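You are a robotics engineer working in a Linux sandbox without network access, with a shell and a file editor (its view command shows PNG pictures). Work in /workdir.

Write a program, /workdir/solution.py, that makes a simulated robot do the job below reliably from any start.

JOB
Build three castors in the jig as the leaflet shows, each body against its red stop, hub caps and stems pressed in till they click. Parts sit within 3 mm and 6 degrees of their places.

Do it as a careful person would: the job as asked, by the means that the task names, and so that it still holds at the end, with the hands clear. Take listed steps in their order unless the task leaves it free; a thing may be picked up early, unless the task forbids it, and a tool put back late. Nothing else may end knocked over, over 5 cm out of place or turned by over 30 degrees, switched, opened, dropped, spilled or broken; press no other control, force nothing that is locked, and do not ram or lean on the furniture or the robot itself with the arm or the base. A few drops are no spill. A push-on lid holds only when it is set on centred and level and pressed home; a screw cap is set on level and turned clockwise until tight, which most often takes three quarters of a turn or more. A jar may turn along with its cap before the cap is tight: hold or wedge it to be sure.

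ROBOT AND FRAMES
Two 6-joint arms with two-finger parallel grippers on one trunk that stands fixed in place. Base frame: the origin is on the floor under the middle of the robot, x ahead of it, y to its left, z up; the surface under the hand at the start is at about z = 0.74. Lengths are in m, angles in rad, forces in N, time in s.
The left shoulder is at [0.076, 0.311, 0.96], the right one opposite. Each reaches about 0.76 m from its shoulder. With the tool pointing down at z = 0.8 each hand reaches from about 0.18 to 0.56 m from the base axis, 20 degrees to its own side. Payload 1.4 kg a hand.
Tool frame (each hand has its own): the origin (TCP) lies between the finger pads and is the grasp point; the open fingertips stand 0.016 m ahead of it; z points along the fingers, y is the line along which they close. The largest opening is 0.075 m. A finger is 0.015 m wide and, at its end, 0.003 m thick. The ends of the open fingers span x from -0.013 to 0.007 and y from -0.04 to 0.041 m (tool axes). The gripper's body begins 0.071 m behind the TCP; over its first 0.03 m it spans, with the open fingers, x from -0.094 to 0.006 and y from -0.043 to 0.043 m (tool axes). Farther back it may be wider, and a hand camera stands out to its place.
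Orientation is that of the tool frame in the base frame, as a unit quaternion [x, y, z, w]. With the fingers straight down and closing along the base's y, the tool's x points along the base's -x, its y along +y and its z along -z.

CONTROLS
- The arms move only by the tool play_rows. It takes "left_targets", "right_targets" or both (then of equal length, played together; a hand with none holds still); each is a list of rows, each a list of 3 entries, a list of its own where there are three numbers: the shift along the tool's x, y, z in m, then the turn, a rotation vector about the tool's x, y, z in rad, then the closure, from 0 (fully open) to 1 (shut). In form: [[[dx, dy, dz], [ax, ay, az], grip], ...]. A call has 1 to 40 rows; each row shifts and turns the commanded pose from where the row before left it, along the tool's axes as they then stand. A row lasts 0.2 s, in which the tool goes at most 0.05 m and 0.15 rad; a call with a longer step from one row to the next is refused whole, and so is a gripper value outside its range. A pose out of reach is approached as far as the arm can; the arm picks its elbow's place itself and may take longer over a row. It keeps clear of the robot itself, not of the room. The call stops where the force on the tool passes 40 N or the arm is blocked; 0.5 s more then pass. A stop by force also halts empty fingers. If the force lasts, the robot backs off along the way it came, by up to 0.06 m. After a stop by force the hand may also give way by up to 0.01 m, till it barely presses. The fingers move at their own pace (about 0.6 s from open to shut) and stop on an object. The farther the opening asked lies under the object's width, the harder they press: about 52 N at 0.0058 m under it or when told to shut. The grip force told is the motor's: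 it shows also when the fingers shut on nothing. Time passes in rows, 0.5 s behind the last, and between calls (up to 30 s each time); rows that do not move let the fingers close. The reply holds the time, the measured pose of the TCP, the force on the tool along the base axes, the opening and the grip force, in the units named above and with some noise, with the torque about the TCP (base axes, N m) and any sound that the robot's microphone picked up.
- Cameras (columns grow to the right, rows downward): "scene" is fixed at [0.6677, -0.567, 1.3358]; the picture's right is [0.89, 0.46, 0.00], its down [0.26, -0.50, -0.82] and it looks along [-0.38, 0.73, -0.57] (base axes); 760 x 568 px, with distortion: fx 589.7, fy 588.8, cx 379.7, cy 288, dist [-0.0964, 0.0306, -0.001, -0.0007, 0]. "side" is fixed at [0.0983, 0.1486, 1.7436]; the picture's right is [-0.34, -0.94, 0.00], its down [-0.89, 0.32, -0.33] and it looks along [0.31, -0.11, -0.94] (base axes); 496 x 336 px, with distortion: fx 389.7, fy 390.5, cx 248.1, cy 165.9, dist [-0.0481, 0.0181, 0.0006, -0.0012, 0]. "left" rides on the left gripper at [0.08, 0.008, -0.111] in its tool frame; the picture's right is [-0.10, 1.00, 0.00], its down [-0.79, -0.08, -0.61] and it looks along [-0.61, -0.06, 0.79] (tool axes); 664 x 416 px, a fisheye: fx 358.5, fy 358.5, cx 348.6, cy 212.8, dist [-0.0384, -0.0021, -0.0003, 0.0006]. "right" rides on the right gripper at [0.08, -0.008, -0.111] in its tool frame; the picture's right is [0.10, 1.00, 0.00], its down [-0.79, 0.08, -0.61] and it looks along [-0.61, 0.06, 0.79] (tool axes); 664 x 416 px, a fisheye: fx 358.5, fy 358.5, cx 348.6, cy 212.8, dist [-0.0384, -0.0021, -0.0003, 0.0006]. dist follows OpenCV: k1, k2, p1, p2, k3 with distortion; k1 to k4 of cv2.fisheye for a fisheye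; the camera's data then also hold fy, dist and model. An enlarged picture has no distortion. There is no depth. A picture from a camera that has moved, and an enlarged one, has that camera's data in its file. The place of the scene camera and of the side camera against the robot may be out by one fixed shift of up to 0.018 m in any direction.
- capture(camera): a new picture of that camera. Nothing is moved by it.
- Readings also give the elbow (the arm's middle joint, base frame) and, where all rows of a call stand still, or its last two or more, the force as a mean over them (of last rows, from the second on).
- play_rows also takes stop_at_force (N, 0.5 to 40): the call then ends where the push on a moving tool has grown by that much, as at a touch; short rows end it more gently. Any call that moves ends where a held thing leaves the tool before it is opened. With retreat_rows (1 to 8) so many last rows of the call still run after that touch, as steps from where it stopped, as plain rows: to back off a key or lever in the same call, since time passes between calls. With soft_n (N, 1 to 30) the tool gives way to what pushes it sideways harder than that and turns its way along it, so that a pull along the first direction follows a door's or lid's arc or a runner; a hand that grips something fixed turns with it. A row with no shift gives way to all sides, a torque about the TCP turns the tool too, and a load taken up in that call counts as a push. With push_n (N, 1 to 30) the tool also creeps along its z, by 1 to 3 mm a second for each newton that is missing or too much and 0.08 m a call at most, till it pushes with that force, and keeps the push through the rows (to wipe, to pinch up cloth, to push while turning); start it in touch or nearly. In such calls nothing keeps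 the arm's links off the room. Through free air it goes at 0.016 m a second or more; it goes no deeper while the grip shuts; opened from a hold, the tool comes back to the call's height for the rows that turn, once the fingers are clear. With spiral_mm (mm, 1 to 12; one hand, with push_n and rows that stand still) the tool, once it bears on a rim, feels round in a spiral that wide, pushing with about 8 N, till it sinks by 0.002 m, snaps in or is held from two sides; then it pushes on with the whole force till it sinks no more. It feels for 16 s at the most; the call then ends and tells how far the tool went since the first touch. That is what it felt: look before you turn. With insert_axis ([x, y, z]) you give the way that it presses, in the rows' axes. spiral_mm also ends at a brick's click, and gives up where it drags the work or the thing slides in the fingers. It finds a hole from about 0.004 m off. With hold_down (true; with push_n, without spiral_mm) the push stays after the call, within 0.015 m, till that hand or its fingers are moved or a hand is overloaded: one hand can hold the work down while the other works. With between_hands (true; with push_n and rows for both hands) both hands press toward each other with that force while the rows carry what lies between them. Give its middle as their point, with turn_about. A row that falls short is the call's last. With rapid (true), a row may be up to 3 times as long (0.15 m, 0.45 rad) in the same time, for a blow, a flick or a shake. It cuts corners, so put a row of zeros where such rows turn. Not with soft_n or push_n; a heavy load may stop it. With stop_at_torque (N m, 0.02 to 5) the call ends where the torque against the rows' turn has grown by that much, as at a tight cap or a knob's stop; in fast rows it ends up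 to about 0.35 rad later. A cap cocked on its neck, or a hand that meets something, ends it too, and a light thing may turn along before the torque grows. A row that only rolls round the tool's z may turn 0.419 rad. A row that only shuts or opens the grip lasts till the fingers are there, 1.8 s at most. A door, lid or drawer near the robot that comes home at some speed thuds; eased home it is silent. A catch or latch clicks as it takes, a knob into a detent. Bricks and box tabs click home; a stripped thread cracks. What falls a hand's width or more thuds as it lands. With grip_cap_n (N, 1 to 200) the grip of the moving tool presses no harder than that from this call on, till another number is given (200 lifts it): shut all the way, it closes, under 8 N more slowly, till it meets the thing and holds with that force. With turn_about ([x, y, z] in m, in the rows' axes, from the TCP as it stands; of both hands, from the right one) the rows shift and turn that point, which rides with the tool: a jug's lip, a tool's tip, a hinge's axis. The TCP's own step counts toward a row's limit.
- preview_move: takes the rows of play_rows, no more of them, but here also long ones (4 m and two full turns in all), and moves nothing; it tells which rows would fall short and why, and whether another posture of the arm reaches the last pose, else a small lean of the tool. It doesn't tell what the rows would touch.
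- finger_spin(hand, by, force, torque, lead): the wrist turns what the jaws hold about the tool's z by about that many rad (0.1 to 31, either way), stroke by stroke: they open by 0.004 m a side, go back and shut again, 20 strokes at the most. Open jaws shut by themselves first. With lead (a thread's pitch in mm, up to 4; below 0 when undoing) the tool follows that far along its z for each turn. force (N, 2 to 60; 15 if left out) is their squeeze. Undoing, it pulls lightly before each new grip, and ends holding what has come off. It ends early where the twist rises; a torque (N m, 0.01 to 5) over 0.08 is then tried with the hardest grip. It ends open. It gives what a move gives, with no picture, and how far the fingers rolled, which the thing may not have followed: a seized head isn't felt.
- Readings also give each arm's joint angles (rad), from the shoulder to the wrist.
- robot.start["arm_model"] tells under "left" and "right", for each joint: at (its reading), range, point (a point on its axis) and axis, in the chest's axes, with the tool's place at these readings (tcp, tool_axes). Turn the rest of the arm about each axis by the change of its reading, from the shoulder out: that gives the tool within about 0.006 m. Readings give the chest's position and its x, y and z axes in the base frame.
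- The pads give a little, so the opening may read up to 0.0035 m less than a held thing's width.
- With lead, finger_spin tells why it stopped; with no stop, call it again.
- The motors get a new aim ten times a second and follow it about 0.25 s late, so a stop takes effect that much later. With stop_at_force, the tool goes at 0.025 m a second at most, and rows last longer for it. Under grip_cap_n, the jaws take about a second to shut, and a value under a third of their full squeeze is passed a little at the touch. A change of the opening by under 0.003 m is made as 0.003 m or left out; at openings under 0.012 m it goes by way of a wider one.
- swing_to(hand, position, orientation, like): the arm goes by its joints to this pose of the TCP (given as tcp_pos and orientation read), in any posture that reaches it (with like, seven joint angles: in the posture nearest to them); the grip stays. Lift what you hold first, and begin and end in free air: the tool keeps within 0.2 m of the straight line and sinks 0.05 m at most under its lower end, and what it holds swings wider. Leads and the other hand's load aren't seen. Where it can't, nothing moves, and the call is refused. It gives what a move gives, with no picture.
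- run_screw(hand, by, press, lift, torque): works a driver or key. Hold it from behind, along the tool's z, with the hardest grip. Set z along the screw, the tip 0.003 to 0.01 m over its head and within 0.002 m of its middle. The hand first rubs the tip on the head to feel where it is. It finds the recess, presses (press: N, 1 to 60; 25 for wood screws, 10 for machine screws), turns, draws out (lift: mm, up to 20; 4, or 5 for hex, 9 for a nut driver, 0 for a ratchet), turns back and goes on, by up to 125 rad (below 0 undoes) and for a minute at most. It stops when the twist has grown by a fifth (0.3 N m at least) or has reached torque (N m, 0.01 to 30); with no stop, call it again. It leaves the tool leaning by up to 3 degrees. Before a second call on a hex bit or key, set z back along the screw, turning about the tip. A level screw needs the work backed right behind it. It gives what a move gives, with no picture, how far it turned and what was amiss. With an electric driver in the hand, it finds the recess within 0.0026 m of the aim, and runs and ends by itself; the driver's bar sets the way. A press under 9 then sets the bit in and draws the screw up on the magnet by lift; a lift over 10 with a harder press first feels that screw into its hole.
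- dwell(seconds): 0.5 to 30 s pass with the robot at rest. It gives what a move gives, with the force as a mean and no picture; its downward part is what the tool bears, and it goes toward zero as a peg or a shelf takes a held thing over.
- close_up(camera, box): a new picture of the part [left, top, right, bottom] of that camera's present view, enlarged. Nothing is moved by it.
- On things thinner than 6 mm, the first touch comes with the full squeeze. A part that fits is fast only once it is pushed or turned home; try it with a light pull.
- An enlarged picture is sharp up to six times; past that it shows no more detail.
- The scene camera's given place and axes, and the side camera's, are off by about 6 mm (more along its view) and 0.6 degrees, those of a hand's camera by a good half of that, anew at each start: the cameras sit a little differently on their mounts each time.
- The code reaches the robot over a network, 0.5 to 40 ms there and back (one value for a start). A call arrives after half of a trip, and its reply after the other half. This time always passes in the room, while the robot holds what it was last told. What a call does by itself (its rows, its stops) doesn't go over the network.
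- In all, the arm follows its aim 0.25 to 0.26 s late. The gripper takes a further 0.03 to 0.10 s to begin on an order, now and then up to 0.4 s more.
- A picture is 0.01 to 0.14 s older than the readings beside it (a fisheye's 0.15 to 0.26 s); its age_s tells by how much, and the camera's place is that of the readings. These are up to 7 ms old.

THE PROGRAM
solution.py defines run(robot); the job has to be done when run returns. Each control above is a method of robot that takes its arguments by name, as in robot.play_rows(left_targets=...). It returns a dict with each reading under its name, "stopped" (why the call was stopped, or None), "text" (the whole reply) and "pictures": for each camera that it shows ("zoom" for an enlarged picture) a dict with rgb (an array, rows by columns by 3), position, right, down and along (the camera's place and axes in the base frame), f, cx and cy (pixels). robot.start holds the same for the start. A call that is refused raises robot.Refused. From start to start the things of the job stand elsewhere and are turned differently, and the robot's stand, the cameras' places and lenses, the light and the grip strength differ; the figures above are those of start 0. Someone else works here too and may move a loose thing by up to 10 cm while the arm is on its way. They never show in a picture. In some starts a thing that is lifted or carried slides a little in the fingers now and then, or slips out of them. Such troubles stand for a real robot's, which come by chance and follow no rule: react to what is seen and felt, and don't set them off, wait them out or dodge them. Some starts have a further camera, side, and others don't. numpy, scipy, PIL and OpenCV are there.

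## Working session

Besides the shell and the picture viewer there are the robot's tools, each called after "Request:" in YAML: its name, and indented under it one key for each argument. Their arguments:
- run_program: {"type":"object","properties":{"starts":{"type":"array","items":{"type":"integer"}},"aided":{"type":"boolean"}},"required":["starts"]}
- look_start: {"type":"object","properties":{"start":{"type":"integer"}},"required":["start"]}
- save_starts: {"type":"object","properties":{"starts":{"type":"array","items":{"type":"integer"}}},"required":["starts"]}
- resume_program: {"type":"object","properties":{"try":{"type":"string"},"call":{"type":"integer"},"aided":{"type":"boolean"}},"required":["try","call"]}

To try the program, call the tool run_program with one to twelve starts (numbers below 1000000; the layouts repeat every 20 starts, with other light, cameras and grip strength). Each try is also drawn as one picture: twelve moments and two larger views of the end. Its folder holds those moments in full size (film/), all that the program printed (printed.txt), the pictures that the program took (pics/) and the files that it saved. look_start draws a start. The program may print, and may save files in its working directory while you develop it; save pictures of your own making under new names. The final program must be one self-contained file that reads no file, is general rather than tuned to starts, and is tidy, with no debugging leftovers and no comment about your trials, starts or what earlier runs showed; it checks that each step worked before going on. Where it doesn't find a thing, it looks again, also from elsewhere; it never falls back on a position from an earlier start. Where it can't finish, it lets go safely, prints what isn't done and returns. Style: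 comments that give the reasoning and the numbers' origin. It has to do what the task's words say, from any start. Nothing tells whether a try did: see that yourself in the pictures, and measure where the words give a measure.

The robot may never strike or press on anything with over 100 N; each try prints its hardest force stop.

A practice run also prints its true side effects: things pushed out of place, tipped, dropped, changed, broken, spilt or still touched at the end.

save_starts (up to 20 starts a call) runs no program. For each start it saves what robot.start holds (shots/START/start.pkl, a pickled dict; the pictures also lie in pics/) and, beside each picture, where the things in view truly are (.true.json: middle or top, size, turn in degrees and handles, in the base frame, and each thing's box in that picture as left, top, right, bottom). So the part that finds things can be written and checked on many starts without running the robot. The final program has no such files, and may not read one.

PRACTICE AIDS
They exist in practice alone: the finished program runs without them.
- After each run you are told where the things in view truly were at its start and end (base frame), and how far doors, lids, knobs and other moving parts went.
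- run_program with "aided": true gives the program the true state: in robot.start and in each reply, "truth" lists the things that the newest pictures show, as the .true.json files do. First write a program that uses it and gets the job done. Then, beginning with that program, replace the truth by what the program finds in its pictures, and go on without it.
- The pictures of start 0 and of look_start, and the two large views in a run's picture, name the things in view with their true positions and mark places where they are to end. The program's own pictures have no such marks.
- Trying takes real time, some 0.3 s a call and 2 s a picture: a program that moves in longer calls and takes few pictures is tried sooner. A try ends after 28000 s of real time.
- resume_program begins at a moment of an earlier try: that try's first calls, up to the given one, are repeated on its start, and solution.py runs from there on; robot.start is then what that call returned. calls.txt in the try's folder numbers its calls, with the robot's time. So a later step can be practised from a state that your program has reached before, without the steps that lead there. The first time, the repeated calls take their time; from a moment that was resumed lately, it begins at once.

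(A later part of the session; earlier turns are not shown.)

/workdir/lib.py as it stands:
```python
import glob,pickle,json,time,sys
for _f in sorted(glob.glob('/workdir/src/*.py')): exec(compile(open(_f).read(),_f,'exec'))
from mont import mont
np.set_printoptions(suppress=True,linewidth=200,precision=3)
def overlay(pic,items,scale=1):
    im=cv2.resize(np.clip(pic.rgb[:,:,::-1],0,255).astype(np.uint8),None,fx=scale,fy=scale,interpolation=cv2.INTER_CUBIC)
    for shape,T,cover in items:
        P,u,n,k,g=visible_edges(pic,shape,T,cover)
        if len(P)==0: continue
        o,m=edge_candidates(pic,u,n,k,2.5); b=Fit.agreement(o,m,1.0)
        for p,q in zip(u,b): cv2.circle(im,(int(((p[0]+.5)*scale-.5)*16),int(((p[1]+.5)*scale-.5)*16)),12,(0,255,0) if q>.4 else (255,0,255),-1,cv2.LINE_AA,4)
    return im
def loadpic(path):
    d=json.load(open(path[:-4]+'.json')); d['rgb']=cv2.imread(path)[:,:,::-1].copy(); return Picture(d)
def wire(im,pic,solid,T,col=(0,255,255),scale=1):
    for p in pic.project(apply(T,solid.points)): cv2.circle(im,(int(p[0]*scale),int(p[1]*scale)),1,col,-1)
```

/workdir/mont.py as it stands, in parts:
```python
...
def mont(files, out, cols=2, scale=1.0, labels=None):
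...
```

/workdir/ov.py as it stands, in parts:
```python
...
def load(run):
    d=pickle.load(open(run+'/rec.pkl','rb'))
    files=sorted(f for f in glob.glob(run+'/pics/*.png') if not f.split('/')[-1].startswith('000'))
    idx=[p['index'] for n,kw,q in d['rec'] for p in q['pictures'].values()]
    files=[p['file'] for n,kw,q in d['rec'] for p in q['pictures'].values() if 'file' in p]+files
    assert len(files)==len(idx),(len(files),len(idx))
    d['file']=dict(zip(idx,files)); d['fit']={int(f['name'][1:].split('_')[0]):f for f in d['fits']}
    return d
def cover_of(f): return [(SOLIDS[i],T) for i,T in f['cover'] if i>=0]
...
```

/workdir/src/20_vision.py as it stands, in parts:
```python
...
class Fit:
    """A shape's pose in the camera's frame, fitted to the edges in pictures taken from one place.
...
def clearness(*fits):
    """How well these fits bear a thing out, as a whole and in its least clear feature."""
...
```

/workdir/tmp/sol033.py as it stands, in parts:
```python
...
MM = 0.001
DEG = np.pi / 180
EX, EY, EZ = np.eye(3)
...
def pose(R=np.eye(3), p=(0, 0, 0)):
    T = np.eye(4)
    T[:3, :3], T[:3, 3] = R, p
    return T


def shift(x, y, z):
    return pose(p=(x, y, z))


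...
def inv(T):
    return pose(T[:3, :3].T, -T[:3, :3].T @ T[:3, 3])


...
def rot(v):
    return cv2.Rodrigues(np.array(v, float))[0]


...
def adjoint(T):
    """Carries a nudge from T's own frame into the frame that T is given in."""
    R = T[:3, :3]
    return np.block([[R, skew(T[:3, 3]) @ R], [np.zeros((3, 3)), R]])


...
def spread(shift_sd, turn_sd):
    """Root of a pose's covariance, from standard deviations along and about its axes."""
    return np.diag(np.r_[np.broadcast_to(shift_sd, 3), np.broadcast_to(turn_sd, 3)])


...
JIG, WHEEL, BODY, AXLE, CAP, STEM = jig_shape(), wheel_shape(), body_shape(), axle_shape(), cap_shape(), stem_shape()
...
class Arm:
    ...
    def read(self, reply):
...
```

View /workdir/tmp/ov.png

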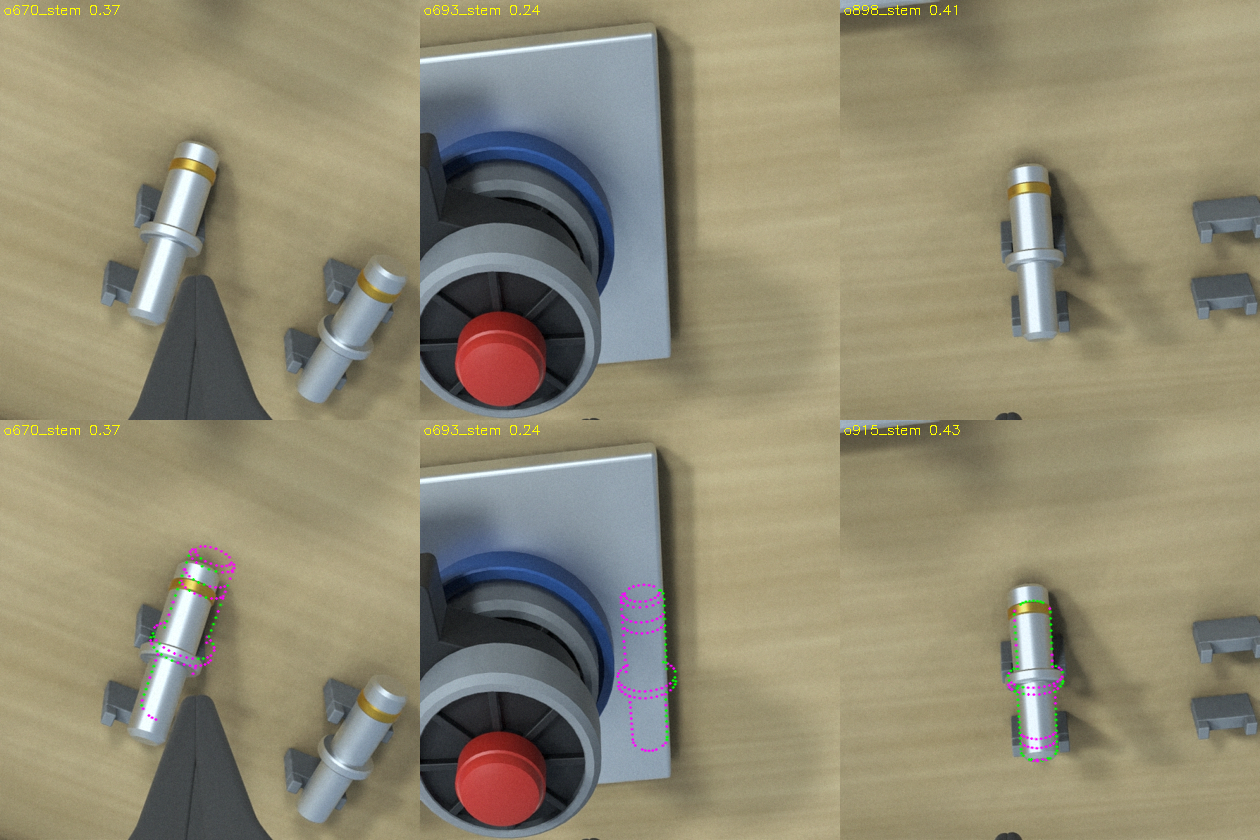

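```bash
cd /workdir && cat src/20_vision.py; grep -n 'STEM\|COLLAR' src/10_shapes.py src/00_head.py
```

```text
# ---------------------------------------------------------------- pictures

class Picture:
    def __init__(self, data):
        self.rgb = np.asarray(data['rgb'], np.float32)
        self.height, self.width = self.rgb.shape[:2]
        self.read_pose = pose(nearest_rotation(np.column_stack([data[k] for k in ('right', 'down', 'along')])),
                              data['position'])
        self.f = np.array([data['f'], data.get('fy', data['f'])])
        self.centre = np.array([data['cx'], data['cy']])
        self.model, self.k = data.get('model'), data.get('dist')
        # Steel mirrors what it lies on and may stand out by a mere 5 %. Enlarged, surfaces are
        # smooth enough for such a step to count, as far as the picture's grain allows.
        log = cv2.GaussianBlur(np.log(self.rgb[::4] + 10), (5, 1), 1.2)
        grain = np.median(np.abs(log[:, 4:] - log[:, :-4]).max(2))
        self.faint = EDGE_STEP[ANY] if self.model else np.clip(6 * grain, 0.07, EDGE_STEP[ANY])

    def project(self, P):
        """Pixels of points given in the camera's frame (right, down, along)."""
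        x, y, z, k = P[..., 0], P[..., 1], P[..., 2], self.k
        if self.model == 'fisheye':
            r = np.hypot(x, y) + 1e-12
            t = np.minimum(np.arctan2(r, z), 1.6)
            s = t * (1 + t**2 * (k[0] + t**2 * (k[1] + t**2 * (k[2] + t**2 * k[3])))) / r
            x, y = x * s, y * s
        else:
            x, y = x / np.maximum(z, MM), y / np.maximum(z, MM)
            if self.model == 'radial':
                r2 = x * x + y * y
                s = 1 + r2 * (k[0] + r2 * (k[1] + r2 * k[4]))
                x, y = (x * s + 2 * k[2] * x * y + k[3] * (r2 + 2 * x * x),
                        y * s + k[2] * (r2 + 2 * y * y) + 2 * k[3] * x * y)
        return np.stack([x, y], -1) * self.f + self.centre

    def rays(self, pixels):
        m = (np.asarray(pixels, float) - self.centre) / self.f
        guess = m.copy()
        for _ in range(10):
            if self.model == 'fisheye':
                t = np.linalg.norm(guess, axis=-1, keepdims=True)
                ray = np.concatenate([unit(guess) * np.sin(t), np.cos(t)], -1)
            else:
                ray = np.concatenate([guess, np.ones_like(guess[..., :1])], -1)
            guess += m - (self.project(ray) - self.centre) / self.f
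        return unit(ray)

    def shows(self, P, border=4):
        u = self.project(P)
        inside = ((u >= border) & (u < [self.width - border, self.height - border])).all(-1)
        # The fisheye's image circle ends about 61 degrees off its axis.
        return inside & (unit(P)[..., 2] > np.cos(60 * DEG))

    def sample(self, pixels):
        grid = np.ascontiguousarray(pixels, np.float32)
        return cv2.remap(self.rgb, grid, None, cv2.INTER_LINEAR, borderMode=cv2.BORDER_REPLICATE)


def hidden(P, cover, margin=0.7 * MM):
    """Which points (camera frame) lie behind any of the (solid, pose in the camera frame) pairs."""
    out = np.zeros(len(P), bool)
    rays, depth = unit(P), np.linalg.norm(P, axis=1)
    for solid, T in cover:
        c, reach = apply(T, solid.middle), solid.radius + margin
        along = rays @ c
        near = ~out & (c @ c - along**2 < reach**2) & (along - reach < depth) & (along + reach > 0)
        if near.any():
            back = inv(T)
            out[near] = solid.blocks(back[:3, 3], apply(back, P[near]), margin)
    return out


def visible_edges(picture, shape, T, cover, border=4):
    """The shape's edges in this picture: points, pixels, outward normals in the picture, kinds, groups."""
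    eye = inv(T)[:3, 3]
    P, along, out, kind, group = shape.edges(eye, norm(eye) / picture.f[0] / MM)
    C = apply(T, P)
    keep = picture.shows(C, border)
    keep[keep] = ~hidden(C[keep], cover)
    P, C, along, out = P[keep], C[keep], along[keep] @ T[:3, :3].T, out[keep] @ T[:3, :3].T
    u = picture.project(C)
    tangent = unit(picture.project(C + 0.1 * MM * along) - u)
    normal = tangent[:, ::-1] * [-1, 1]
    normal *= np.where(((picture.project(C + 0.1 * MM * out) - u) * normal).sum(1) < 0, -1, 1)[:, None]
    return P, u, normal, kind[keep], group[keep]


def edge_candidates(picture, u, normal, kind, reach):
    """For each sample the few best colour steps along its normal: their offsets and merits (0 to 1)."""
    s = np.arange(-np.ceil(reach) - 3, np.ceil(reach) + 3.1, 0.5)
    line = u[:, None] + s[:, None] * normal[:, None]
    tangent = (normal[:, ::-1] * [-1, 1])[:, None]
    colour = sum(picture.sample(line + k * tangent) for k in (-1.2, 0, 1.2)) / 3
    colour = cv2.GaussianBlur(colour, (9, 1), 1.2)
    # The place is taken from the plain slope, since that of the logarithm leans to the dark side.
    slope = np.linalg.norm(np.gradient(colour, axis=1), axis=2)
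    log = np.log(colour + 10)
    step = np.roll(log, 4, 1) - np.roll(log, -4, 1)
    # Seen at a grazing angle, glossy red mirrors the room and turns grey; so in close-ups any step counts a bit.
    plain = ((kind == ANY) + 0.5 * (kind == GLOSSY) * (picture.model is None)) / picture.faint
    merit = np.maximum(plain[:, None] * np.abs(step).max(2),
                       np.einsum('nkc,nc->nk', step, EDGE_WEIGHTS[kind] / EDGE_STEP[kind, None]))
    before, after = np.roll(slope, 1, 1), np.roll(slope, -1, 1)
    peak = (slope >= before) & (slope > after) & (np.abs(s) <= reach)
    merit = np.where(peak, np.maximum(merit - 0.2, 0), 0)
    offset = s + 0.25 * (before - after) / np.minimum(before - 2 * slope + after, -1e-6)
    best = np.argsort(-merit, axis=1)[:, :5]
    return np.take_along_axis(offset, best, 1), np.tanh(1.5 * np.take_along_axis(merit, best, 1))


class Fit:
    """A shape's pose in the camera's frame, fitted to the edges in pictures taken from one place.

    T is the pose, cov its covariance (own frame), count the number of edge samples that should
    show and share the part of them that is borne out by the pictures.
    """

    def __init__(self, pictures, shape, guess, root, cover=()):
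        self.pictures, self.shape, self.guess, self.root, self.cover = pictures, shape, guess, root, cover
        self.T, self.cov, self.count, self.share = guess, root @ root.T, 0, 0.0
        self.borne, self.groups = np.zeros(0), np.zeros(0, int)
        z = np.zeros(root.shape[1])
        doubt = np.eye(len(z))
        for stage in range(5):
            found = self.search(z, doubt, 2.5)
            if found is None:
                return
            J, offset, merit, blur = found
            starts = [(z, max(blur / 4, 1.0))]
            if blur > 2.5:
                # The pose is unsure by more than the edges lie apart: set out from the best of many tries.
                tries = np.random.default_rng(stage).normal(size=(300, len(z))) @ doubt.T * 1.2
                width = max(blur / 3, 1.5)
                few = slice(None, None, max(1, len(J) // 150))
                agreed = self.agreement(offset[few] - (tries @ J[few].T)[..., None], merit[few], width).sum(1)
                starts += [(z + tries[i], width) for i in np.argsort(-agreed)[:5]]
            results = [self.settle(J, offset + (J @ z)[:, None], merit, z0, width, max(0.6, blur / 8))
                       for z0, width in starts]
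            _, new, information = max(results, key=lambda r: r[0])
            step = np.abs(J @ (new - z)).max()
            z, doubt = new, doubt * min(0.4, 1.0 / blur if step < 4 else 0.4)
            if blur < 2.5 and step < 0.7:
                break
        found = self.search(z, doubt * 0, 2.5)
        if found is not None:
            self.T, self.cov = guess @ nudge(root @ z), root @ np.linalg.inv(information) @ root.T
            # The same without the guess, for what the pictures tell by themselves.
            self.own_cov = root @ np.linalg.inv(information - 0.999 * np.eye(len(z))) @ root.T
            self.borne = self.agreement(found[1], found[2], 1.0)
            self.count, self.share = len(self.borne), float(self.borne.mean())

    def __bool__(self):
        """Whether the thing is there: where it is not, grain and shadows bear out a third of its edges at most."""
        return self.count >= 20 and self.share > 0.42

    @staticmethod
    def agreement(residual, merit, width):
        return (merit * np.exp(-0.5 * (residual / width)**2)).max(-1)

    def search(self, z, doubt, least):
        T = self.guess @ nudge(self.root @ z)
        parts, groups, blur = [], [], 0.0
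        for picture in self.pictures:
            P, u, normal, kind, group = visible_edges(picture, self.shape, T, self.cover)
            if len(P) < 4:
                continue
            J = np.column_stack([((picture.project(apply(T @ nudge(e), P)) - u) * normal).sum(1)
                                 for e in np.eye(6) * 1e-5]) / 1e-5 @ self.root
            sd = np.percentile(np.linalg.norm(J @ doubt, axis=1), 80)
            parts.append((J, *edge_candidates(picture, u, normal, kind, min(least + 2.5 * sd, 45))))
            groups.append(group)
            blur = max(blur, min(sd, 18))
        if sum(map(len, groups)) < 12:
            return None
        self.groups = np.concatenate(groups)
        return (*[np.vstack(p) for p in zip(*parts)], blur)

    def settle(self, J, offset, merit, z, width, final):
        """Least squares in which each sample leans to its nearest good candidate, ever more narrowly."""
        # Neighbouring samples err alike, so all of them together count as 60 free ones at most.
        worth = min(1.0, 60 / len(J))
        for w in np.r_[np.geomspace(max(width, final), final, 6), final, final]:
            residual = offset - (J @ z)[:, None]
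            lean = merit * np.exp(-0.5 * (residual / (1.5 * w))**2)
            lean /= lean.sum(1, keepdims=True) + 0.15
            scale = worth / min(w, 1.5)**2
            information = scale * (J.T * lean.sum(1)) @ J + np.eye(len(z))
            z = z + np.linalg.solve(information, scale * J.T @ (lean * residual).sum(1) - z)
        score = worth * self.agreement(offset - (J @ z)[:, None], merit, 1.5 * final).sum() - 0.25 * z @ z
        return score, z, information



def clearness(*fits):
    """How well these fits bear a thing out, as a whole and in its least clear feature."""
    fits = [fit for fit in fits if fit.count >= 20]
    if not fits:
        return 0.0
    borne, groups = np.concatenate([fit.borne for fit in fits]), np.concatenate([fit.groups for fit in fits])
    return float(min([borne.mean()] + [1.6 * borne[groups == g].mean() for g in set(groups) if (groups == g).sum() > 7]))

src/10_shapes.py:113:AXLE_LENGTH, WHEEL_HEIGHT, BODY_HEIGHT, CAP_HEIGHT, STEM_LENGTH = 63.4 * MM, 17 * MM, 18 * MM, 12 * MM, 46 * MM
src/10_shapes.py:114:STEM_PIN = 20 * MM         # the plain end, up to the collar, goes into the body
src/10_shapes.py:115:COLLAR = 23.6 * MM         # from the stem's outer end to its collar, which stands 2.5 mm proud of the shank
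src/10_shapes.py:118:STEM_IN_BODY = pose(rot(EY * np.pi / 2), SOCKET + EX * (STEM_PIN - STEM_LENGTH))
src/10_shapes.py:220:JIG, WHEEL, BODY, AXLE, CAP, STEM = jig_shape(), wheel_shape(), body_shape(), axle_shape(), cap_shape(), stem_shape()
```

```bash
cd /workdir && sed -n 1,222p src/10_shapes.py
```

```text
# ---------------------------------------------------------------- shapes
# All sizes were measured in enlarged pictures of the hand's camera, scaled by the 50 mm wheel.

# What an edge is known by: weights on the step of log R, G, B from outside to inside, and the step
# that counts in full. Ratios of colours hardly change with shadow, exposure or colour cast.
ANY, BLUE, RED, DARK, GLOSSY, BRASS, LIGHT = range(7)
EDGE_WEIGHTS = np.array([[0, 0, 0], [-1, 0, 1], [1, -1, 0], [-1 / 3] * 3, [1, -1, 0], [1, 0, -1], [1 / 3] * 3])
EDGE_STEP = np.array([0.20, 0.35, 0.40, 0.30, 0.40, 0.35, 0.25])


class Solid:
    """A convex piece. It hides what is behind it, and the hands keep clear of it."""

    def __init__(self, corners, pitch=4 * MM):
        hull = ConvexHull(corners)
        self.planes = np.unique(np.round(hull.equations, 6), axis=0)
        self.corners = hull.points[hull.vertices]
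        self.middle = (self.corners.min(0) + self.corners.max(0)) / 2
        self.radius = np.linalg.norm(self.corners - self.middle, axis=1).max()
        points = [self.corners]
        for i, others in enumerate(hull.neighbors):
            for k, j in enumerate(others):
                if j > i and hull.equations[i, :3] @ hull.equations[j, :3] < 0.999:
                    a, b = hull.points[np.delete(hull.simplices[i], k)]
                    points.append(np.linspace(a, b, int(norm(b - a) / pitch) + 2)[1:-1])
        self.points = np.vstack(points)

    def distance(self, P):
        return (P @ self.planes[:, :3].T + self.planes[:, 3]).max(-1)

    def blocks(self, eye, P, margin):
        a = self.planes[:, :3] @ eye + self.planes[:, 3] - margin
        b = P @ self.planes[:, :3].T + self.planes[:, 3] - margin
        t = a / np.where(np.abs(a - b) < 1e-12, 1e-12, a - b)
        enter = np.where((a > 0) & (b <= 0), t, 0).max(1)
        leave = np.where((a <= 0) & (b > 0), t, 1).min(1)
        return (enter < leave) & ~((a > 0) & (b > 0)).any(1)


def drum(r, z0, z1, x=0.0, y=0.0):
    a = np.arange(16) * np.pi / 8
    return Solid(MM * np.array([(x + r * np.cos(t), y + r * np.sin(t), z) for t in a for z in (z0, z1)]))


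def block(x0, x1, y0, y1, z0, z1, pitch=4 * MM):
    return Solid(MM * np.array(list(itertools.product((x0, x1), (y0, y1), (z0, z1))), float), pitch)


class Shape:
    """A thing as the cameras see it: sampled edges, each between two faces, and its solids.

    An edge is an outline where just one of its faces is turned to the eye and a crease where both
    are. Each use is given as (kind of edge, coarsest picture that shows it in mm a pixel) or None.
    """

    def __init__(self, name, solids):
        self.name, self.solids = name, solids
        self.samples, self.limbs = np.zeros((0, 17)), []

    def add(self, P, along, face_a, face_b, outline, crease, group):
        uses = np.r_[outline or (0, 0), crease or (0, 0), group]
        columns = [np.broadcast_to(v, (len(P), 3)) for v in (P * MM, along, face_a, face_b)]
        self.samples = np.vstack([self.samples, np.hstack(columns + [np.tile(uses, (len(P), 1))])])

    def line(self, a, b, face_a, face_b, outline=None, crease=None, n=10, group=0):
        a, b = np.array(a, float), np.array(b, float)
        self.add(np.linspace(a, b, n + 2)[1:-1], unit(b - a), face_a, face_b, outline, crease, group)

    def circle(self, r, z, face_a, face_b, outline=None, crease=None, n=48, at=(0, 0), arc=(0, 360),
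               frame=np.eye(4), group=0):
        """Faces are given as the (radial, axial) parts of their normals."""
        a = np.radians(arc[0] + (np.arange(n) + 0.5) / n * (arc[1] - arc[0]))
        out = np.c_[np.cos(a), np.sin(a), 0 * a]
        R = frame[:3, :3]
        faces = [unit(out * f[0] + EZ * f[1]) @ R.T for f in (face_a, face_b)]
        self.add(apply(frame, out * r + [*at, z]), np.cross(EZ, out) @ R.T, *faces, outline, crease, group)

    def limb(self, r, z0, z1, kind, n=10, group=0):
        """The two sides of a cylinder about z, which wander with the eye."""
        self.limbs.append((r * MM, np.linspace(z0, z1, n) * MM, kind, group))

    def edges(self, eye, mm_per_pixel):
        """Points, tangents, outward directions, kinds and groups of the edges that face the eye."""
        S = self.samples
        P, along, A, B = S[:, :3], S[:, 3:6], S[:, 6:9], S[:, 9:12]
        view = unit(eye - P)
        fa, fb = (A * view).sum(1), (B * view).sum(1)
        outline = (fa * fb <= 0) & (S[:, 13] >= mm_per_pixel)
        # A crease beside a face seen edge-on runs into the next edge, so it needs some width.
        crease = (np.minimum(fa, fb) > 0.12) & (S[:, 15] >= mm_per_pixel)
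        keep = outline | crease
        rows = [np.c_[P, along, np.where(outline[:, None], A + B, A - B),
                      np.where(outline, S[:, 12], S[:, 14]), S[:, 16]][keep]]
        for r, z, kind, group in self.limbs:
            if np.hypot(*eye[:2]) > 1.5 * r:
                for side in (-1, 1):
                    a = heading(eye) + side * np.arccos(r / np.hypot(*eye[:2]))
                    out = np.array([np.cos(a), np.sin(a), 0])
                    rows.append(np.c_[out * r + np.outer(z, EZ), np.tile(np.r_[EZ, out, kind, group], (len(z), 1))])
        E = np.vstack(rows)
        for solid in self.solids:
            E = E[~solid.blocks(eye, E[:, :3], -0.7 * MM)]
        return E[:, :3], E[:, 3:6], E[:, 6:9], E[:, 9].astype(int), E[:, 10].astype(int)


UP, DOWN, OUT, IN, UP_OUT, DOWN_OUT, UP_IN = (0, 1), (0, -1), (1, 0), (-1, 0), (1, 1), (1, -1), (-1, 1)
ALWAYS = 9.0
PITCH = 90 * MM            # between nests, along the jig's y
PLATE = 10.2 * MM          # the jig's frame lies on the board, under the middle nest
BOARD = 8.5 * MM           # the board's top over the table's
NEST_FLOOR = PLATE + 2.8 * MM
AXLE_LENGTH, WHEEL_HEIGHT, BODY_HEIGHT, CAP_HEIGHT, STEM_LENGTH = 63.4 * MM, 17 * MM, 18 * MM, 12 * MM, 46 * MM
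STEM_PIN = 20 * MM         # the plain end, up to the collar, goes into the body
COLLAR = 23.6 * MM         # from the stem's outer end to its collar, which stands 2.5 mm proud of the shank
STOP_BACK = 14.5 * MM
SOCKET = np.array([-40, -23, 9]) * MM
STEM_IN_BODY = pose(rot(EY * np.pi / 2), SOCKET + EX * (STEM_PIN - STEM_LENGTH))


def jig_shape():
    top = PLATE / MM
    solids = [block(-50, 50, -144, 135, 0, top, 10 * MM)]
    for y in (-90, 0, 90):
        solids.append(block(2.5, 14.5, y - 39, y - 27, top, top + 35.5))
    s = Shape('jig', solids)
    # The nests' rings as full drums, and as walls in short pieces for looking at what stands inside.
    s.rings = [drum(30, top, top + 9.2, y=y) for y in (-90, 0, 90)]
    s.walls = [Solid(MM * np.array([(r * np.cos(t), y + r * np.sin(t), z) for r in (26, 30) for z in (top, top + 9.2)
                                    for t in (a, a + np.pi / 6)])) for a in np.arange(12) * np.pi / 6 for y in (-90, 0, 90)]
    for k, y in enumerate((-90, 0, 90)):
        ring = dict(at=(0, y), group=k)
        s.circle(29.94, top, OUT, DOWN, (BLUE, ALWAYS), **ring)
        s.circle(29.94, top + 9.2, UP, OUT, (BLUE, ALWAYS), (ANY, 0.25), **ring)
        s.circle(25.55, top + 8.3, UP_IN, IN, None, (ANY, 0.25), **ring)
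        s.circle(10.57, top + 0.65, IN, DOWN, (BLUE, ALWAYS), n=24, **ring)
        # The stop's edges are rounded, which draws its outline in by 0.3 mm.
        corners = [(2.7, y - 38.9), (14.15, y - 38.9), (14.15, y - 27.1), (2.7, y - 27.1)]
        normals = [-EY, EX, EY, -EX]
        for i, (a, b) in enumerate(zip(corners, corners[1:] + corners[:1])):
            s.line((*a, top + 35.3), (*b, top + 35.3), EZ, normals[i], (RED, ALWAYS), n=6, group=k)
            s.line((*a, top + 11), (*a, top + 35), normals[i], normals[i - 1], (RED, ALWAYS), n=10, group=k)
    return s


def wheel_shape():
    s = Shape('wheel', [drum(25, 1.8, 15.2), drum(23.2, 0, 17)])
    s.circle(21.15, 17, UP, IN, (LIGHT, ALWAYS), (LIGHT, ALWAYS), n=72)
    s.circle(23.2, 17, UP, UP_OUT, (ANY, ALWAYS), None)
    s.circle(25, 15.2, UP_OUT, OUT, (ANY, ALWAYS), (ANY, 0.3))
    s.circle(25, 1.8, OUT, DOWN_OUT, (ANY, ALWAYS))
    s.circle(23.2, 0, DOWN_OUT, DOWN, (ANY, 0.3))
    s.circle(9, 17.1, UP, OUT, (ANY, 0.3), None, n=24)
    s.circle(4.35, 15.9, UP_IN, IN, (LIGHT, 0.3), (LIGHT, 0.3), n=20)
    s.limb(25, 3, 14, ANY, 6)
    return s


def body_shape():
    """Origin in the bore on the underside; the socket looks along -x."""
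    a, b = np.array([-26.1, -12.2]), np.array([2.0, -22.3])
    arc = [heading(p) % (2 * np.pi) + side * np.arccos(20 / norm(p)) for p, side in ((b, 1), (a, -1))]
    arc[0] -= 2 * np.pi
    tb, ta = [20 * np.array([np.cos(t), np.sin(t)]) for t in arc]
    rim = [20 * np.array([np.cos(t), np.sin(t)]) for t in np.linspace(*arc, 11)] + [a, b]
    s = Shape('body', [Solid(MM * np.array([(*p, z) for p in rim for z in (0, 18)])), block(-40, 2, -34, -12, 0, 18)])
    s.circle(19.75, 18, UP, OUT, (DARK, ALWAYS), (ANY, 0.3), n=48, arc=np.degrees(arc))
    s.circle(19.92, 0.4, OUT, DOWN, (DARK, ALWAYS), n=48, arc=np.degrees(arc))
    chain = [ta, a, (-40, -12.2), (-40, -34), (2, -34), b, tb]
    normals = [unit(np.array([q[1] - p[1], p[0] - q[0], 0])) for p, q in zip(chain, chain[1:])]
    for p, q, face in zip(chain, chain[1:], normals):
        n = int(norm(np.subtract(q, p)) / 1.8)
        s.line((*p, 18) - 0.12 * face, (*q, 18) - 0.12 * face, EZ, face, (DARK, ALWAYS), (ANY, 0.3), n)
        s.line((*p, 0.25), (*q, 0.25), face, -EZ, (DARK, ALWAYS), None, n)
    for i in (2, 3, 4):
        corner = np.array(chain[i]) - 0.3 * (normals[i] + normals[i - 1])[:2]
        s.line((*corner, 0), (*corner, 18), normals[i], normals[i - 1], (DARK, ALWAYS), n=8)
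    s.circle(4.66, 18, UP, IN, (LIGHT, 0.7), (LIGHT, 0.3), n=24)
    s.circle(5.2, -0.3, UP, IN, (ANY, 0.3), (ANY, 0.3), n=72, frame=pose(rot(-EY * np.pi / 2), SOCKET / MM), group=1)
    return s


def axle_shape():
    """Origin under the head, z towards the tip."""
    s = Shape('axle', [drum(10, 0, 2.6), drum(4, 0, 63.4)])
    s.circle(9.3, 0, DOWN_OUT, DOWN, (ANY, 0.3), (ANY, 0.2), n=32, group=1)
    s.circle(10, 0.6, OUT, DOWN_OUT, (ANY, ALWAYS), (ANY, 0.2), n=32, group=1)
    s.circle(9.95, 2.6, UP, OUT, (ANY, ALWAYS), (ANY, 0.3), n=32, group=1)
    s.circle(4, 61.8, UP_OUT, OUT, (ANY, ALWAYS), (ANY, 0.3), n=16, group=2)
    s.circle(2.5, 63.4, UP, UP_OUT, (ANY, ALWAYS), (ANY, 0.3), n=16, group=2)
    s.limb(4, 5, 60, ANY, 24)
    return s


def cap_shape():
    s = Shape('cap', [drum(11, 0, 8.5), drum(9.5, 8, 11)])
    s.circle(10.95, 0.3, OUT, DOWN, (GLOSSY, ALWAYS))
    s.circle(10.97, 8.1, (1, 0.4), OUT, (GLOSSY, ALWAYS), None)
    s.circle(9.5, 11, UP, (1, 0.4), (GLOSSY, ALWAYS), (ANY, 0.15))
    s.limb(10.92, 1, 7.5, GLOSSY, 6)
    return s


def stem_shape():
    """Origin at the end with the brass ring, z towards the plain end."""
    s = Shape('stem', [drum(5.5, 0.5, 24), drum(8, 23.6, 26), drum(5, 26, 45.5)])
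    s.circle(4.5, 0, DOWN_OUT, DOWN, (ANY, ALWAYS), (ANY, 0.3), n=20)
    s.circle(5.52, 1, OUT, DOWN_OUT, (ANY, ALWAYS), (ANY, 0.3), n=20)
    s.circle(5.55, 5.05, (1, -0.01), (1, 0.01), None, (BRASS, ALWAYS), n=24, group=1)
    s.circle(5.55, 8.1, (1, 0.01), (1, -0.01), None, (BRASS, ALWAYS), n=24, group=1)
    s.circle(8, 23.6, OUT, DOWN, (ANY, ALWAYS), (ANY, 0.3), n=32)
    s.circle(8, 25.7, UP, OUT, (ANY, ALWAYS), (ANY, 0.3), n=32)
    s.circle(4.95, 44.6, UP_OUT, OUT, (ANY, ALWAYS), None, n=20, group=2)
    s.circle(3.5, 46, UP, UP_OUT, (ANY, ALWAYS), None, n=20, group=2)
    s.limb(5.53, 2, 22, ANY, 12)
    s.limb(5.02, 28, 44, ANY, 10, group=2)
    return s


JIG, WHEEL, BODY, AXLE, CAP, STEM = jig_shape(), wheel_shape(), body_shape(), axle_shape(), cap_shape(), stem_shape()
```

```bash
cd /workdir && cat > t4.py <<'E'
exec(open('/workdir/ov.py').read().split("if __name__")[0])
d=load('runs/035_start77'); rng=np.random.default_rng(0); ims=[];labs=[]
for k in (670,898):
    f=d['fit'][k]; pics=[loadpic(d['file'][i]) for i in f['pics']]; cam=f['camera']; print(k,cam[:3,3].round(3),[p.rgb.shape for p in pics],pics[-1].f)
    res=[]; t0=time.time()
    for i in range(60):
        T=shift(rng.uniform(.085,.1),.152+rng.normal()*.001,rng.uniform(.015,.026))@pose(rot(EY*(np.pi/2+rng.uniform(-.1,.2))))
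        g=Fit(pics,STEM,inv(cam)@T,adjoint(pose(T[:3,:3].T))@spread(1.5*MM,2*DEG),cover_of(f)); res.append((clearness(g),cam@g.T,g))
    res.sort(key=lambda r:-r[0]); print(time.time()-t0)
    for c,T,g in res[:6]: print('%.2f %.2f'%(c,g.share),(T[:3,3]*1e3).round(1),T[:3,2].round(3))
    ims.append(overlay(pics[-1],[(STEM,res[0][2].T,cover_of(f))],600/max(pics[-1].rgb.shape[:2]))); labs.append(str(k))
mont(ims,'tmp/ov.png',2,1,labs)
E
python3 t4.py
```

```text
670 [-0.023  0.097  0.269] [(416, 664, 3), (664, 664, 3)] [1808. 1808.]
3.6255836486816406
0.37 0.37 [ 86.7 149.3  15.4] [ 0.995  0.1   -0.002]
0.35 0.35 [ 84.9 150.1  19.2] [ 0.998  0.063 -0.006]
0.35 0.35 [ 87.3 151.3  14.1] [ 0.997  0.063 -0.034]
0.35 0.35 [ 83.8 149.1  21.8] [0.996 0.065 0.06 ]
0.35 0.35 [ 85.6 149.4  17.5] [ 0.993  0.094 -0.07 ]
0.34 0.34 [ 84.1 149.9  20.9] [ 0.997  0.061 -0.04 ]
898 [-0.027  0.154  0.25 ] [(416, 664, 3), (664, 664, 3)] [1489.2 1489.2]
3.1691346168518066
0.43 0.43 [ 85.7 151.   15.1] [ 0.99  -0.007  0.141]
0.39 0.39 [ 83.1 151.5  19.9] [ 0.997 -0.019  0.069]
0.39 0.39 [ 82.8 151.3  19.6] [ 0.996 -0.016  0.088]
0.38 0.38 [ 83.4 153.9  17.9] [ 0.998 -0.032 -0.049]
0.37 0.37 [ 82.5 150.9  20. ] [ 0.998  0.002 -0.067]
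0.02 0.34 [ 91.1 151.2  23.6] [ 0.995 -0.016 -0.103]
```

View /workdir/tmp/ov.png

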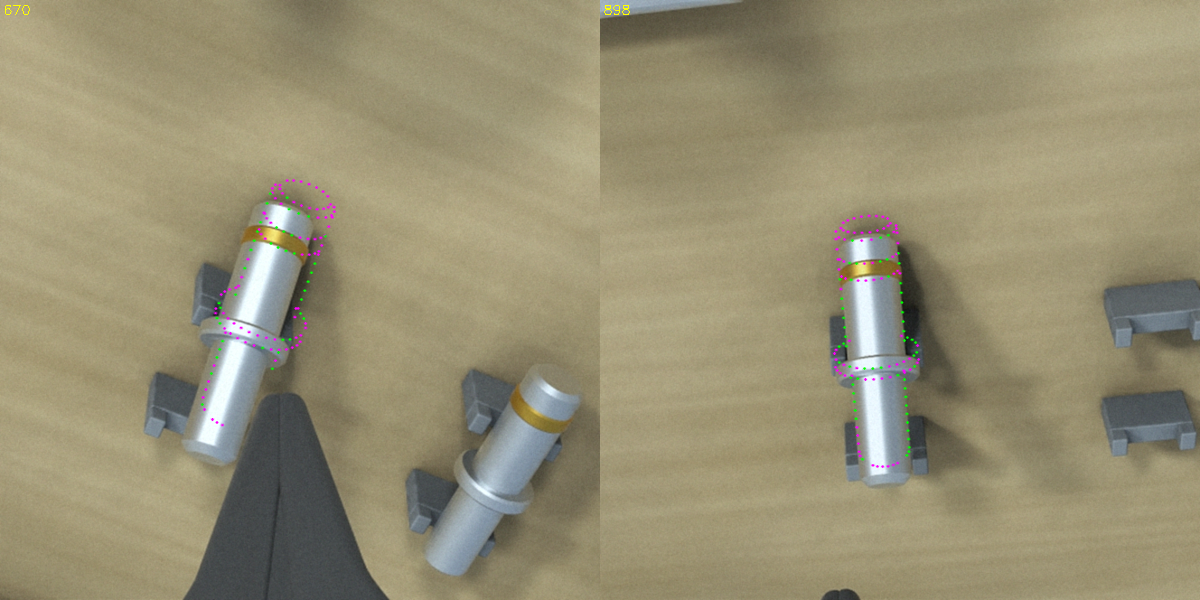

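```bash
cd /workdir && for d in runs/02[6-9]_* runs/03[0-5]_*; do [ -f $d/log.txt ] && awk -v d=${d#runs/} '/ ways /{w=$3} / shut /{s=$1} /TROUBLE/ && /left the/{print d, w, "shut@" s, "at", $1, substr($0,index($0,"TROUBLE")+8,34); c=0; on=1} on && /confirm|candidate/{ if ($2=="candidate" && $5>0.6 || $2=="confirm" && $4>0.5) {print "      ", $0; on=0}}' $d/log.txt; done | cut -c1-130
```

```text
029_start22 body shut@342 at 343 Stopped('stopped in row 7 (left ha
       349 candidate body 0.57 0.88 [-105. -204.    0.] -0.45
029_start36 wheel shut@350 at 352 Stopped('stopped in row 8 (left ha
       359 confirm wheel 0.65 [ 39. 186.   0.]
029_start36 stem shut@547 at 548 Stopped('stopped in row 5 (left ha
       554 candidate stem 0.42 0.66 [ 96. 261.  16.] 0.96
032_start23 body shut@298 at 300 Stopped('stopped in row 6 (left ha
       306 candidate body 0.43 0.71 [-126. -208.    1.] -4.39
032_start23 wheel shut@380 at 382 Stopped('stopped in row 7 (left ha
       389 confirm wheel 0.64 [-131.  106.    1.]
033_start44 body shut@186 at 188 Stopped('stopped in row 10 (left h
       270 candidate body 0.46 0.62 [ -68. -118.    3.] 7.97
034_start44 stem shut@517 at 518 Stopped('stopped in row 6 (left ha
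       524 candidate stem 0.44 0.66 [ 94. 206.  16.] 0.25
035_start77 stem shut@503 at 504 Stopped('stopped in row 7 (left ha
       514 candidate stem 0.28 0.79 [152. 269.   6.] -172.54
```

```bash
cd /workdir && cat dev/hooks.py dev/x0.py; sed -n '/^class Arm/,$p' src/30_arm.py
```

```text
import pickle, time, traceback, os
np.set_printoptions(suppress=True, linewidth=200, precision=2)
LOG=[]; REC=[]; NPIC=[0]; OUT=os.environ.get('NOTE_DIR','.')
def say(*a):
    LOG.append('%3d '%len(REC)+' '.join(('%.2f'%x if isinstance(x,(float,np.floating)) else str(x)) for x in a))
def note(what,*a):
    if a and isinstance(a[0],View):
        view,fit=a[:2]; pic=fit.pictures[-1]; NPIC[0]+=1; name='o%03d_%s'%(NPIC[0],fit.shape.name)
        d=gap(fit.guess,fit.T)
        say('  ',what,name,'n',fit.count,'share',fit.share,'moved',d[:3]*1e3,d[3:]/DEG,*a[2:])
        FITS.append(dict(name=name,what=what,pics=[p.index for p in fit.pictures],guess=fit.guess,root=fit.root,T=fit.T,camera=view.camera,share=fit.share,
                         cover=[(SOLIDS.index(s) if s in SOLIDS else -1,T) for s,T in fit.cover]))
    else: say(what,*a)
FITS=[]; RESUME=None
SOLIDS=[s for sh in (JIG,WHEEL,BODY,AXLE,CAP,STEM) for s in sh.solids]+JIG.rings+FINGERS[-1]+FINGERS[1]+PALM+JIG.walls+[SLAB]
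_pi=Picture.__init__
def _init(self,data):
    _pi(self,data); self.index=data.get('index')
Picture.__init__=_init
class Recorder:
    def __init__(self,robot): self._r=robot; self.start=robot.start; self.Refused=robot.Refused
    def __getattr__(self,name):
        def call(**kw):
            r=getattr(self._r,name)(**kw)
            for p in (r.get('pictures') or {}).values(): p['index']=len(REC)+1
            q={k:v for k,v in r.items() if k not in('pictures',)}
            q['pictures']={c:{k:v for k,v in p.items() if k!='rgb'} for c,p in (r.get('pictures') or {}).items()}
            REC.append((name,kw,q))
            if r.get('stopped'): say('STOPPED',r['stopped'])
            for line in r['text'].split('\n'):
                if ':' not in line or 'out of reach' in line or not line.startswith(('left','right','time','chest')):
                    if name not in('capture','close_up') and line.strip(): say('TEXT',line[:200])
            return r
        return call
def finish(robot):
    open(OUT+'/log.txt','w').write('\n'.join(LOG)+'\n')
    pickle.dump(dict(start=robot.start,rec=REC,fits=FITS),open(OUT+'/rec.pkl','wb'))
def wrapped(main):
    def run(robot):
        r=Recorder(Replay(*RESUME,robot) if RESUME else robot); t0=time.process_time()
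        try: main(r)
        except Exception:
            say(traceback.format_exc()); print(traceback.format_exc()[-900:])
        say('cpu',time.process_time()-t0); finish(r)
    return run
class Reached(BaseException): pass
class Replay:
    """Serves the first calls from an earlier try's record, then hands over to the live robot."""
    def __init__(self,folder,upto=None,live=None,stop=False):
        import glob,json
        d=pickle.load(open(folder+'/rec.pkl','rb')); self.start=d['start']; self.rec=d['rec'][:upto]; self.i=0; self.live=live; self.stop=stop
        self.Refused=live.Refused if live is not None else RuntimeError
        self.files=iter(d.get('files') or sorted(f for f in glob.glob(folder+'/pics/*.png') if not f.split('/')[-1].startswith('000')))
    def __getattr__(self,name):
        def call(**kw):
            if self.i>=len(self.rec):
                if self.live is None: raise Reached()
                return getattr(self.live,name)(**kw)
            n,k,q=self.rec[self.i]; self.i+=1
            assert n==name,('replay',self.i,n,name)
            q=dict(q); q['pictures']={c:dict(p,file=f,rgb=cv2.imread(f)[:,:,::-1].copy()) for (c,p),f in zip(q['pictures'].items(),self.files)}
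            return q
        return call
main=run
run=wrapped(main)
class Arm:
    """Moves one arm by aims for its joints, since friction, stiffness and sag are all a matter of joints."""

    def __init__(self, robot, side):
        self.robot, self.side, self.clicks = robot, side, 0
        self.linkage = Linkage(robot.start['arm_model'][side])
        self.chest = pose(nearest_rotation(np.transpose(robot.start['chest axes'])), robot.start['chest position'])
        self.habit = np.zeros((2, 6))    # how each joint's lag has lately differed from the usual, sliding down and up
        self.read(robot.start)
        self.lose_step()
        self.lens = Picture(robot.start['pictures'][side])
        self.calibration = Calibration(self.linkage, self.chest, inv(self.read_pose) @ self.lens.read_pose)
        self.drift = np.eye(4)       # what the last picture showed beyond the calibration
        self.closure, self.squeeze = 0.0, 200
        self.held, self.grip, self.grasp = None, None, None    # the part, the grip on it, its pose in the tool's frame
        self.clearness = 1.0         # how well the held part showed last

    def call(self, control, **arguments):
        try:
            reply = getattr(self.robot, control)(**arguments)
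        except self.robot.Refused as refusal:
            self.in_step = False
            raise Trouble(f'{control} was refused: {refusal}') from None
        self.clicks += sum(line.startswith('heard') and ('snap' in line or 'click' in line) for line in reply['text'].splitlines())
        return reply

    def read(self, reply):
        self.reply = reply
        self.opening = reply[self.side + '_opening']
        self.read_pose = pose(Rotation.from_quat(reply[self.side + '_orientation']).as_matrix(), reply[self.side + '_tcp_pos'])
        # The angles are rounded to 1 mrad, the TCP to 0.1 mm: it gives the long links another digit.
        a = self.linkage.angles(reply[self.side + '_joint angles'])
        T, axes, points = self.linkage.forward(a)
        J = np.cross(axes, T[:3, 3] - points).T
        miss = apply(inv(self.chest), self.read_pose[:3, 3]) - T[:3, 3]
        self.angles = a + J.T @ np.linalg.solve(J @ J.T + 0.02 * np.eye(3), miss)

    def tool(self, a=None):
        return self.drift @ self.calibration.frames(self.angles if a is None else a)[0]

    def solve(self, T, room=0.03):
        a = self.calibration.solve(inv(self.drift) @ T)
        return a if a is not None and self.linkage.room(a) > room else None

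    def levers(self, point):
        """How a point of the hand moves, and how the hand turns, for each joint."""
        twists = self.calibration.frames(self.angles)[1]
        return np.vstack([twists[:3] - skew(point) @ twists[3:], twists[3:]])

    def lose_step(self):
        self.habit *= 0
        self.aim, self.in_step = self.angles + self.bias, False
        self.command = self.linkage.forward(self.aim)[0]

    def get_in_step(self):
        """Rows are relative to a commanded pose that no reading tells; swing_to sets it outright."""
        if self.in_step:
            return
        self.habit *= 0
        aim = self.angles + self.bias
        T = self.chest @ self.linkage.forward(aim)[0]
        T[:3, 3] = T[:3, 3].round(4)
        try:
            self.read(self.call('swing_to', hand=self.side, position=T[:3, 3].tolist(),
                                orientation=Rotation.from_matrix(T[:3, :3]).as_quat().tolist(),
                                like=self.reply[self.side + '_joint angles']))
        except Trouble:
            return     # it is refused close to the robot's body; rows that are a little off lead away from there
        self.aim, self.command, self.in_step = aim, inv(self.chest) @ T, True

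    def play(self, aims, opening=None, rest=1):
        """One row for each aim, then rows of rest."""
        aims = list(aims) + [aims[-1] if len(aims) else self.aim] * rest
        if opening is not None:
            self.closure = float(np.clip(1 - opening / WIDEST, 0, 1))
        rows = []
        for aim in aims:
            start = self.command
            step = gap(start, self.linkage.forward(aim)[0])
            parts = int(max(norm(step[:3]) / 0.047, norm(step[3:]) / 0.145)) + 1
            for k in range(1, parts + 1):
                # The robot rounds a row to 0.1 mm and 0.01 degrees; what is rounded off goes into the next one.
                row = (gap(self.command, start @ nudge(step * k / parts)) / ROW_UNITS).round() * ROW_UNITS * (aim is not self.aim)
                self.command = self.command @ nudge(row)
                rows.append([*row.reshape(2, 3).tolist(), self.closure])
            self.aim = aim
        self.aim = self.aim.copy()
        for first in range(0, len(rows), 40):
            self.read(self.call('play_rows', **{self.side + '_targets': rows[first:first + 40]}, grip_cap_n=self.squeeze))
            # A row that falls short is no stop, but it leaves the commanded pose unknown all the same.
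            reason = self.reply['stopped'] or next((key for key in self.reply if 'out of reach' in key), None)
            if reason:
                self.lose_step()
                raise Stopped(reason)

    def band(self, a):
        """How far the aim is ahead of each joint while it slides down and while it slides up."""
        weight = self.linkage.weight(a)
        return np.sort(np.outer((-1, 1), FRICTION + RUBBING * np.abs(weight)) - DROOP * weight / STIFFNESS + self.habit, 0)

    @property
    def bias(self):
        return self.band(self.angles).mean(0)

    def follow(self, path, pace=30 * MM, free=True, opening=None):
        """Goes through these angles at up to `pace` a row, each aim ahead of its joint by the friction."""
        path = np.array([self.angles, *path])
        # A joint's turn is counted as the way it takes the tool; the wrist's somewhat more, for the turn itself.
        way = np.r_[0, np.cumsum(np.abs(np.diff(path, axis=0) * [0.5, 0.45, 0.4, 0.3, 0.3, 0.25]).max(1) + 1e-9)]
        rows = int(way[-1] / pace * 1.5) + 2
        marks = way[-1] * (1 - np.cos(np.linspace(0, np.pi, rows + 1))) / 2
        points = np.column_stack([np.interp(marks, way, column) for column in path.T])
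        lag, aims, slid = self.bias, [], np.zeros(6)
        for before, point in zip(points, points[1:]):
            low, high = self.band(point)
            lag = np.clip(lag + (point - before) / 3e-3 * (high - low), low, high)
            slid = np.where(slid * (point - before) < 0, 0, slid) + point - before
            aims.append(point + lag)
        self.play(aims, opening)
        if free:
            # Friction differs from arm to arm, so each joint that slid tells it anew:
            # slowly within the usual scatter, quickly beyond it.
            short = points[-1] - self.angles
            lesson = 0.6 * np.clip(short, -0.02, 0.02) - 0.45 * np.clip(short, -0.006, 0.006)
            self.habit = np.clip(self.habit + np.array([slid < -0.003, slid > 0.003]) * lesson, -0.012, 0.012)
            self.in_step &= np.abs(short).max() < 0.03
            note('landed', short * 1e3) if np.abs(short).max() > 0.012 else None  # DEV

    def line(self, start, end):
        """The angles along a straight line of the tool."""
        step = gap(start, end)
        count = int(max(norm(step[:3]) / 0.01, norm(step[3:]) / 0.05)) + 1
        path = [self.solve(start @ nudge(step * k / count), 0.0) for k in range(1, count + 1)]
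        if any(a is None for a in path):
            raise Trouble('the way leads out of reach')
        return path

    def glide(self, T, pace=10 * MM, free=True):
        self.follow(self.line(self.tool(), T), pace, free)

    def rise(self, height, pace=8 * MM):
        """The first part of the way is as upright as the arm's reach allows, to get clear of things."""
        clear, top = (self.tool(self.raised(self.angles, h)) for h in (height / 3, height))
        self.follow(self.line(self.tool(), clear) + self.line(clear, top), pace)

    def raised(self, a, height):
        """The angles with the hand that much higher, drawn in towards the shoulder if need be."""
        T = moved(self.tool(a), EZ * height)
        inward = unit((apply(self.calibration.chest, self.linkage.foot) - T[:3, 3]) * [1, 1, 0])
        for back in np.arange(0, 0.15, 0.01):
            b = self.solve(moved(T, inward * back))
            if b is not None:
                return b
        return a

    def steer(self, point, *steps):
        """The angles that shift a point of the hand by each of these short steps, with the last two
        joints left alone: asked for a mere few mrad, they would stick and then jump by a millimetre."""
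        links = np.array([[1, 0, 0], [0, 1, 0], [0, 0, 1], [0, -1, -1], [0, 0, 0], [0, 0, 0]])
        J = self.levers(point)[:3] @ links
        return [self.angles + links @ np.linalg.solve(J, step) for step in steps]

    def relax(self):
        """Takes any load off the hand, so that it stays where it is when the fingers let go."""
        self.play(np.linspace(self.aim, self.angles + self.bias, 3)[1:], rest=0)

    def set_opening(self, opening, relaxed=True):
        """The fingers' motor shakes the arm, and joints that are still being pulled along would creep on."""
        self.play([self.angles + self.bias if relaxed else self.aim] * 3, opening, rest=0)

    def pushing(self, point, force):
        """How far beyond their place the joints are to be aimed to push with this force at this point.

        The wrist is so soft (0.2 N/mm sideways) that a push by a shifted tool pose would twist the work."""
        return (self.levers(point)[:3].T @ force) * (1 / STIFFNESS + FLEX)

    def give(self, point, force):
        """How much farther than it is the point is read while it pushes with this force."""
        J = self.levers(point)[:3]
        return J @ (J.T @ force * FLEX)

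    def load(self, point):
        """The force that the hand exerts at this point, from the joints' lag; friction blurs it by 2 N."""
        lag, blur = self.aim - self.angles - self.bias, np.ptp(self.band(self.angles), axis=0) + 1e-3
        return np.linalg.lstsq(self.levers(point)[:3].T / (STIFFNESS * blur)[:, None], lag / blur, rcond=None)[0]
```

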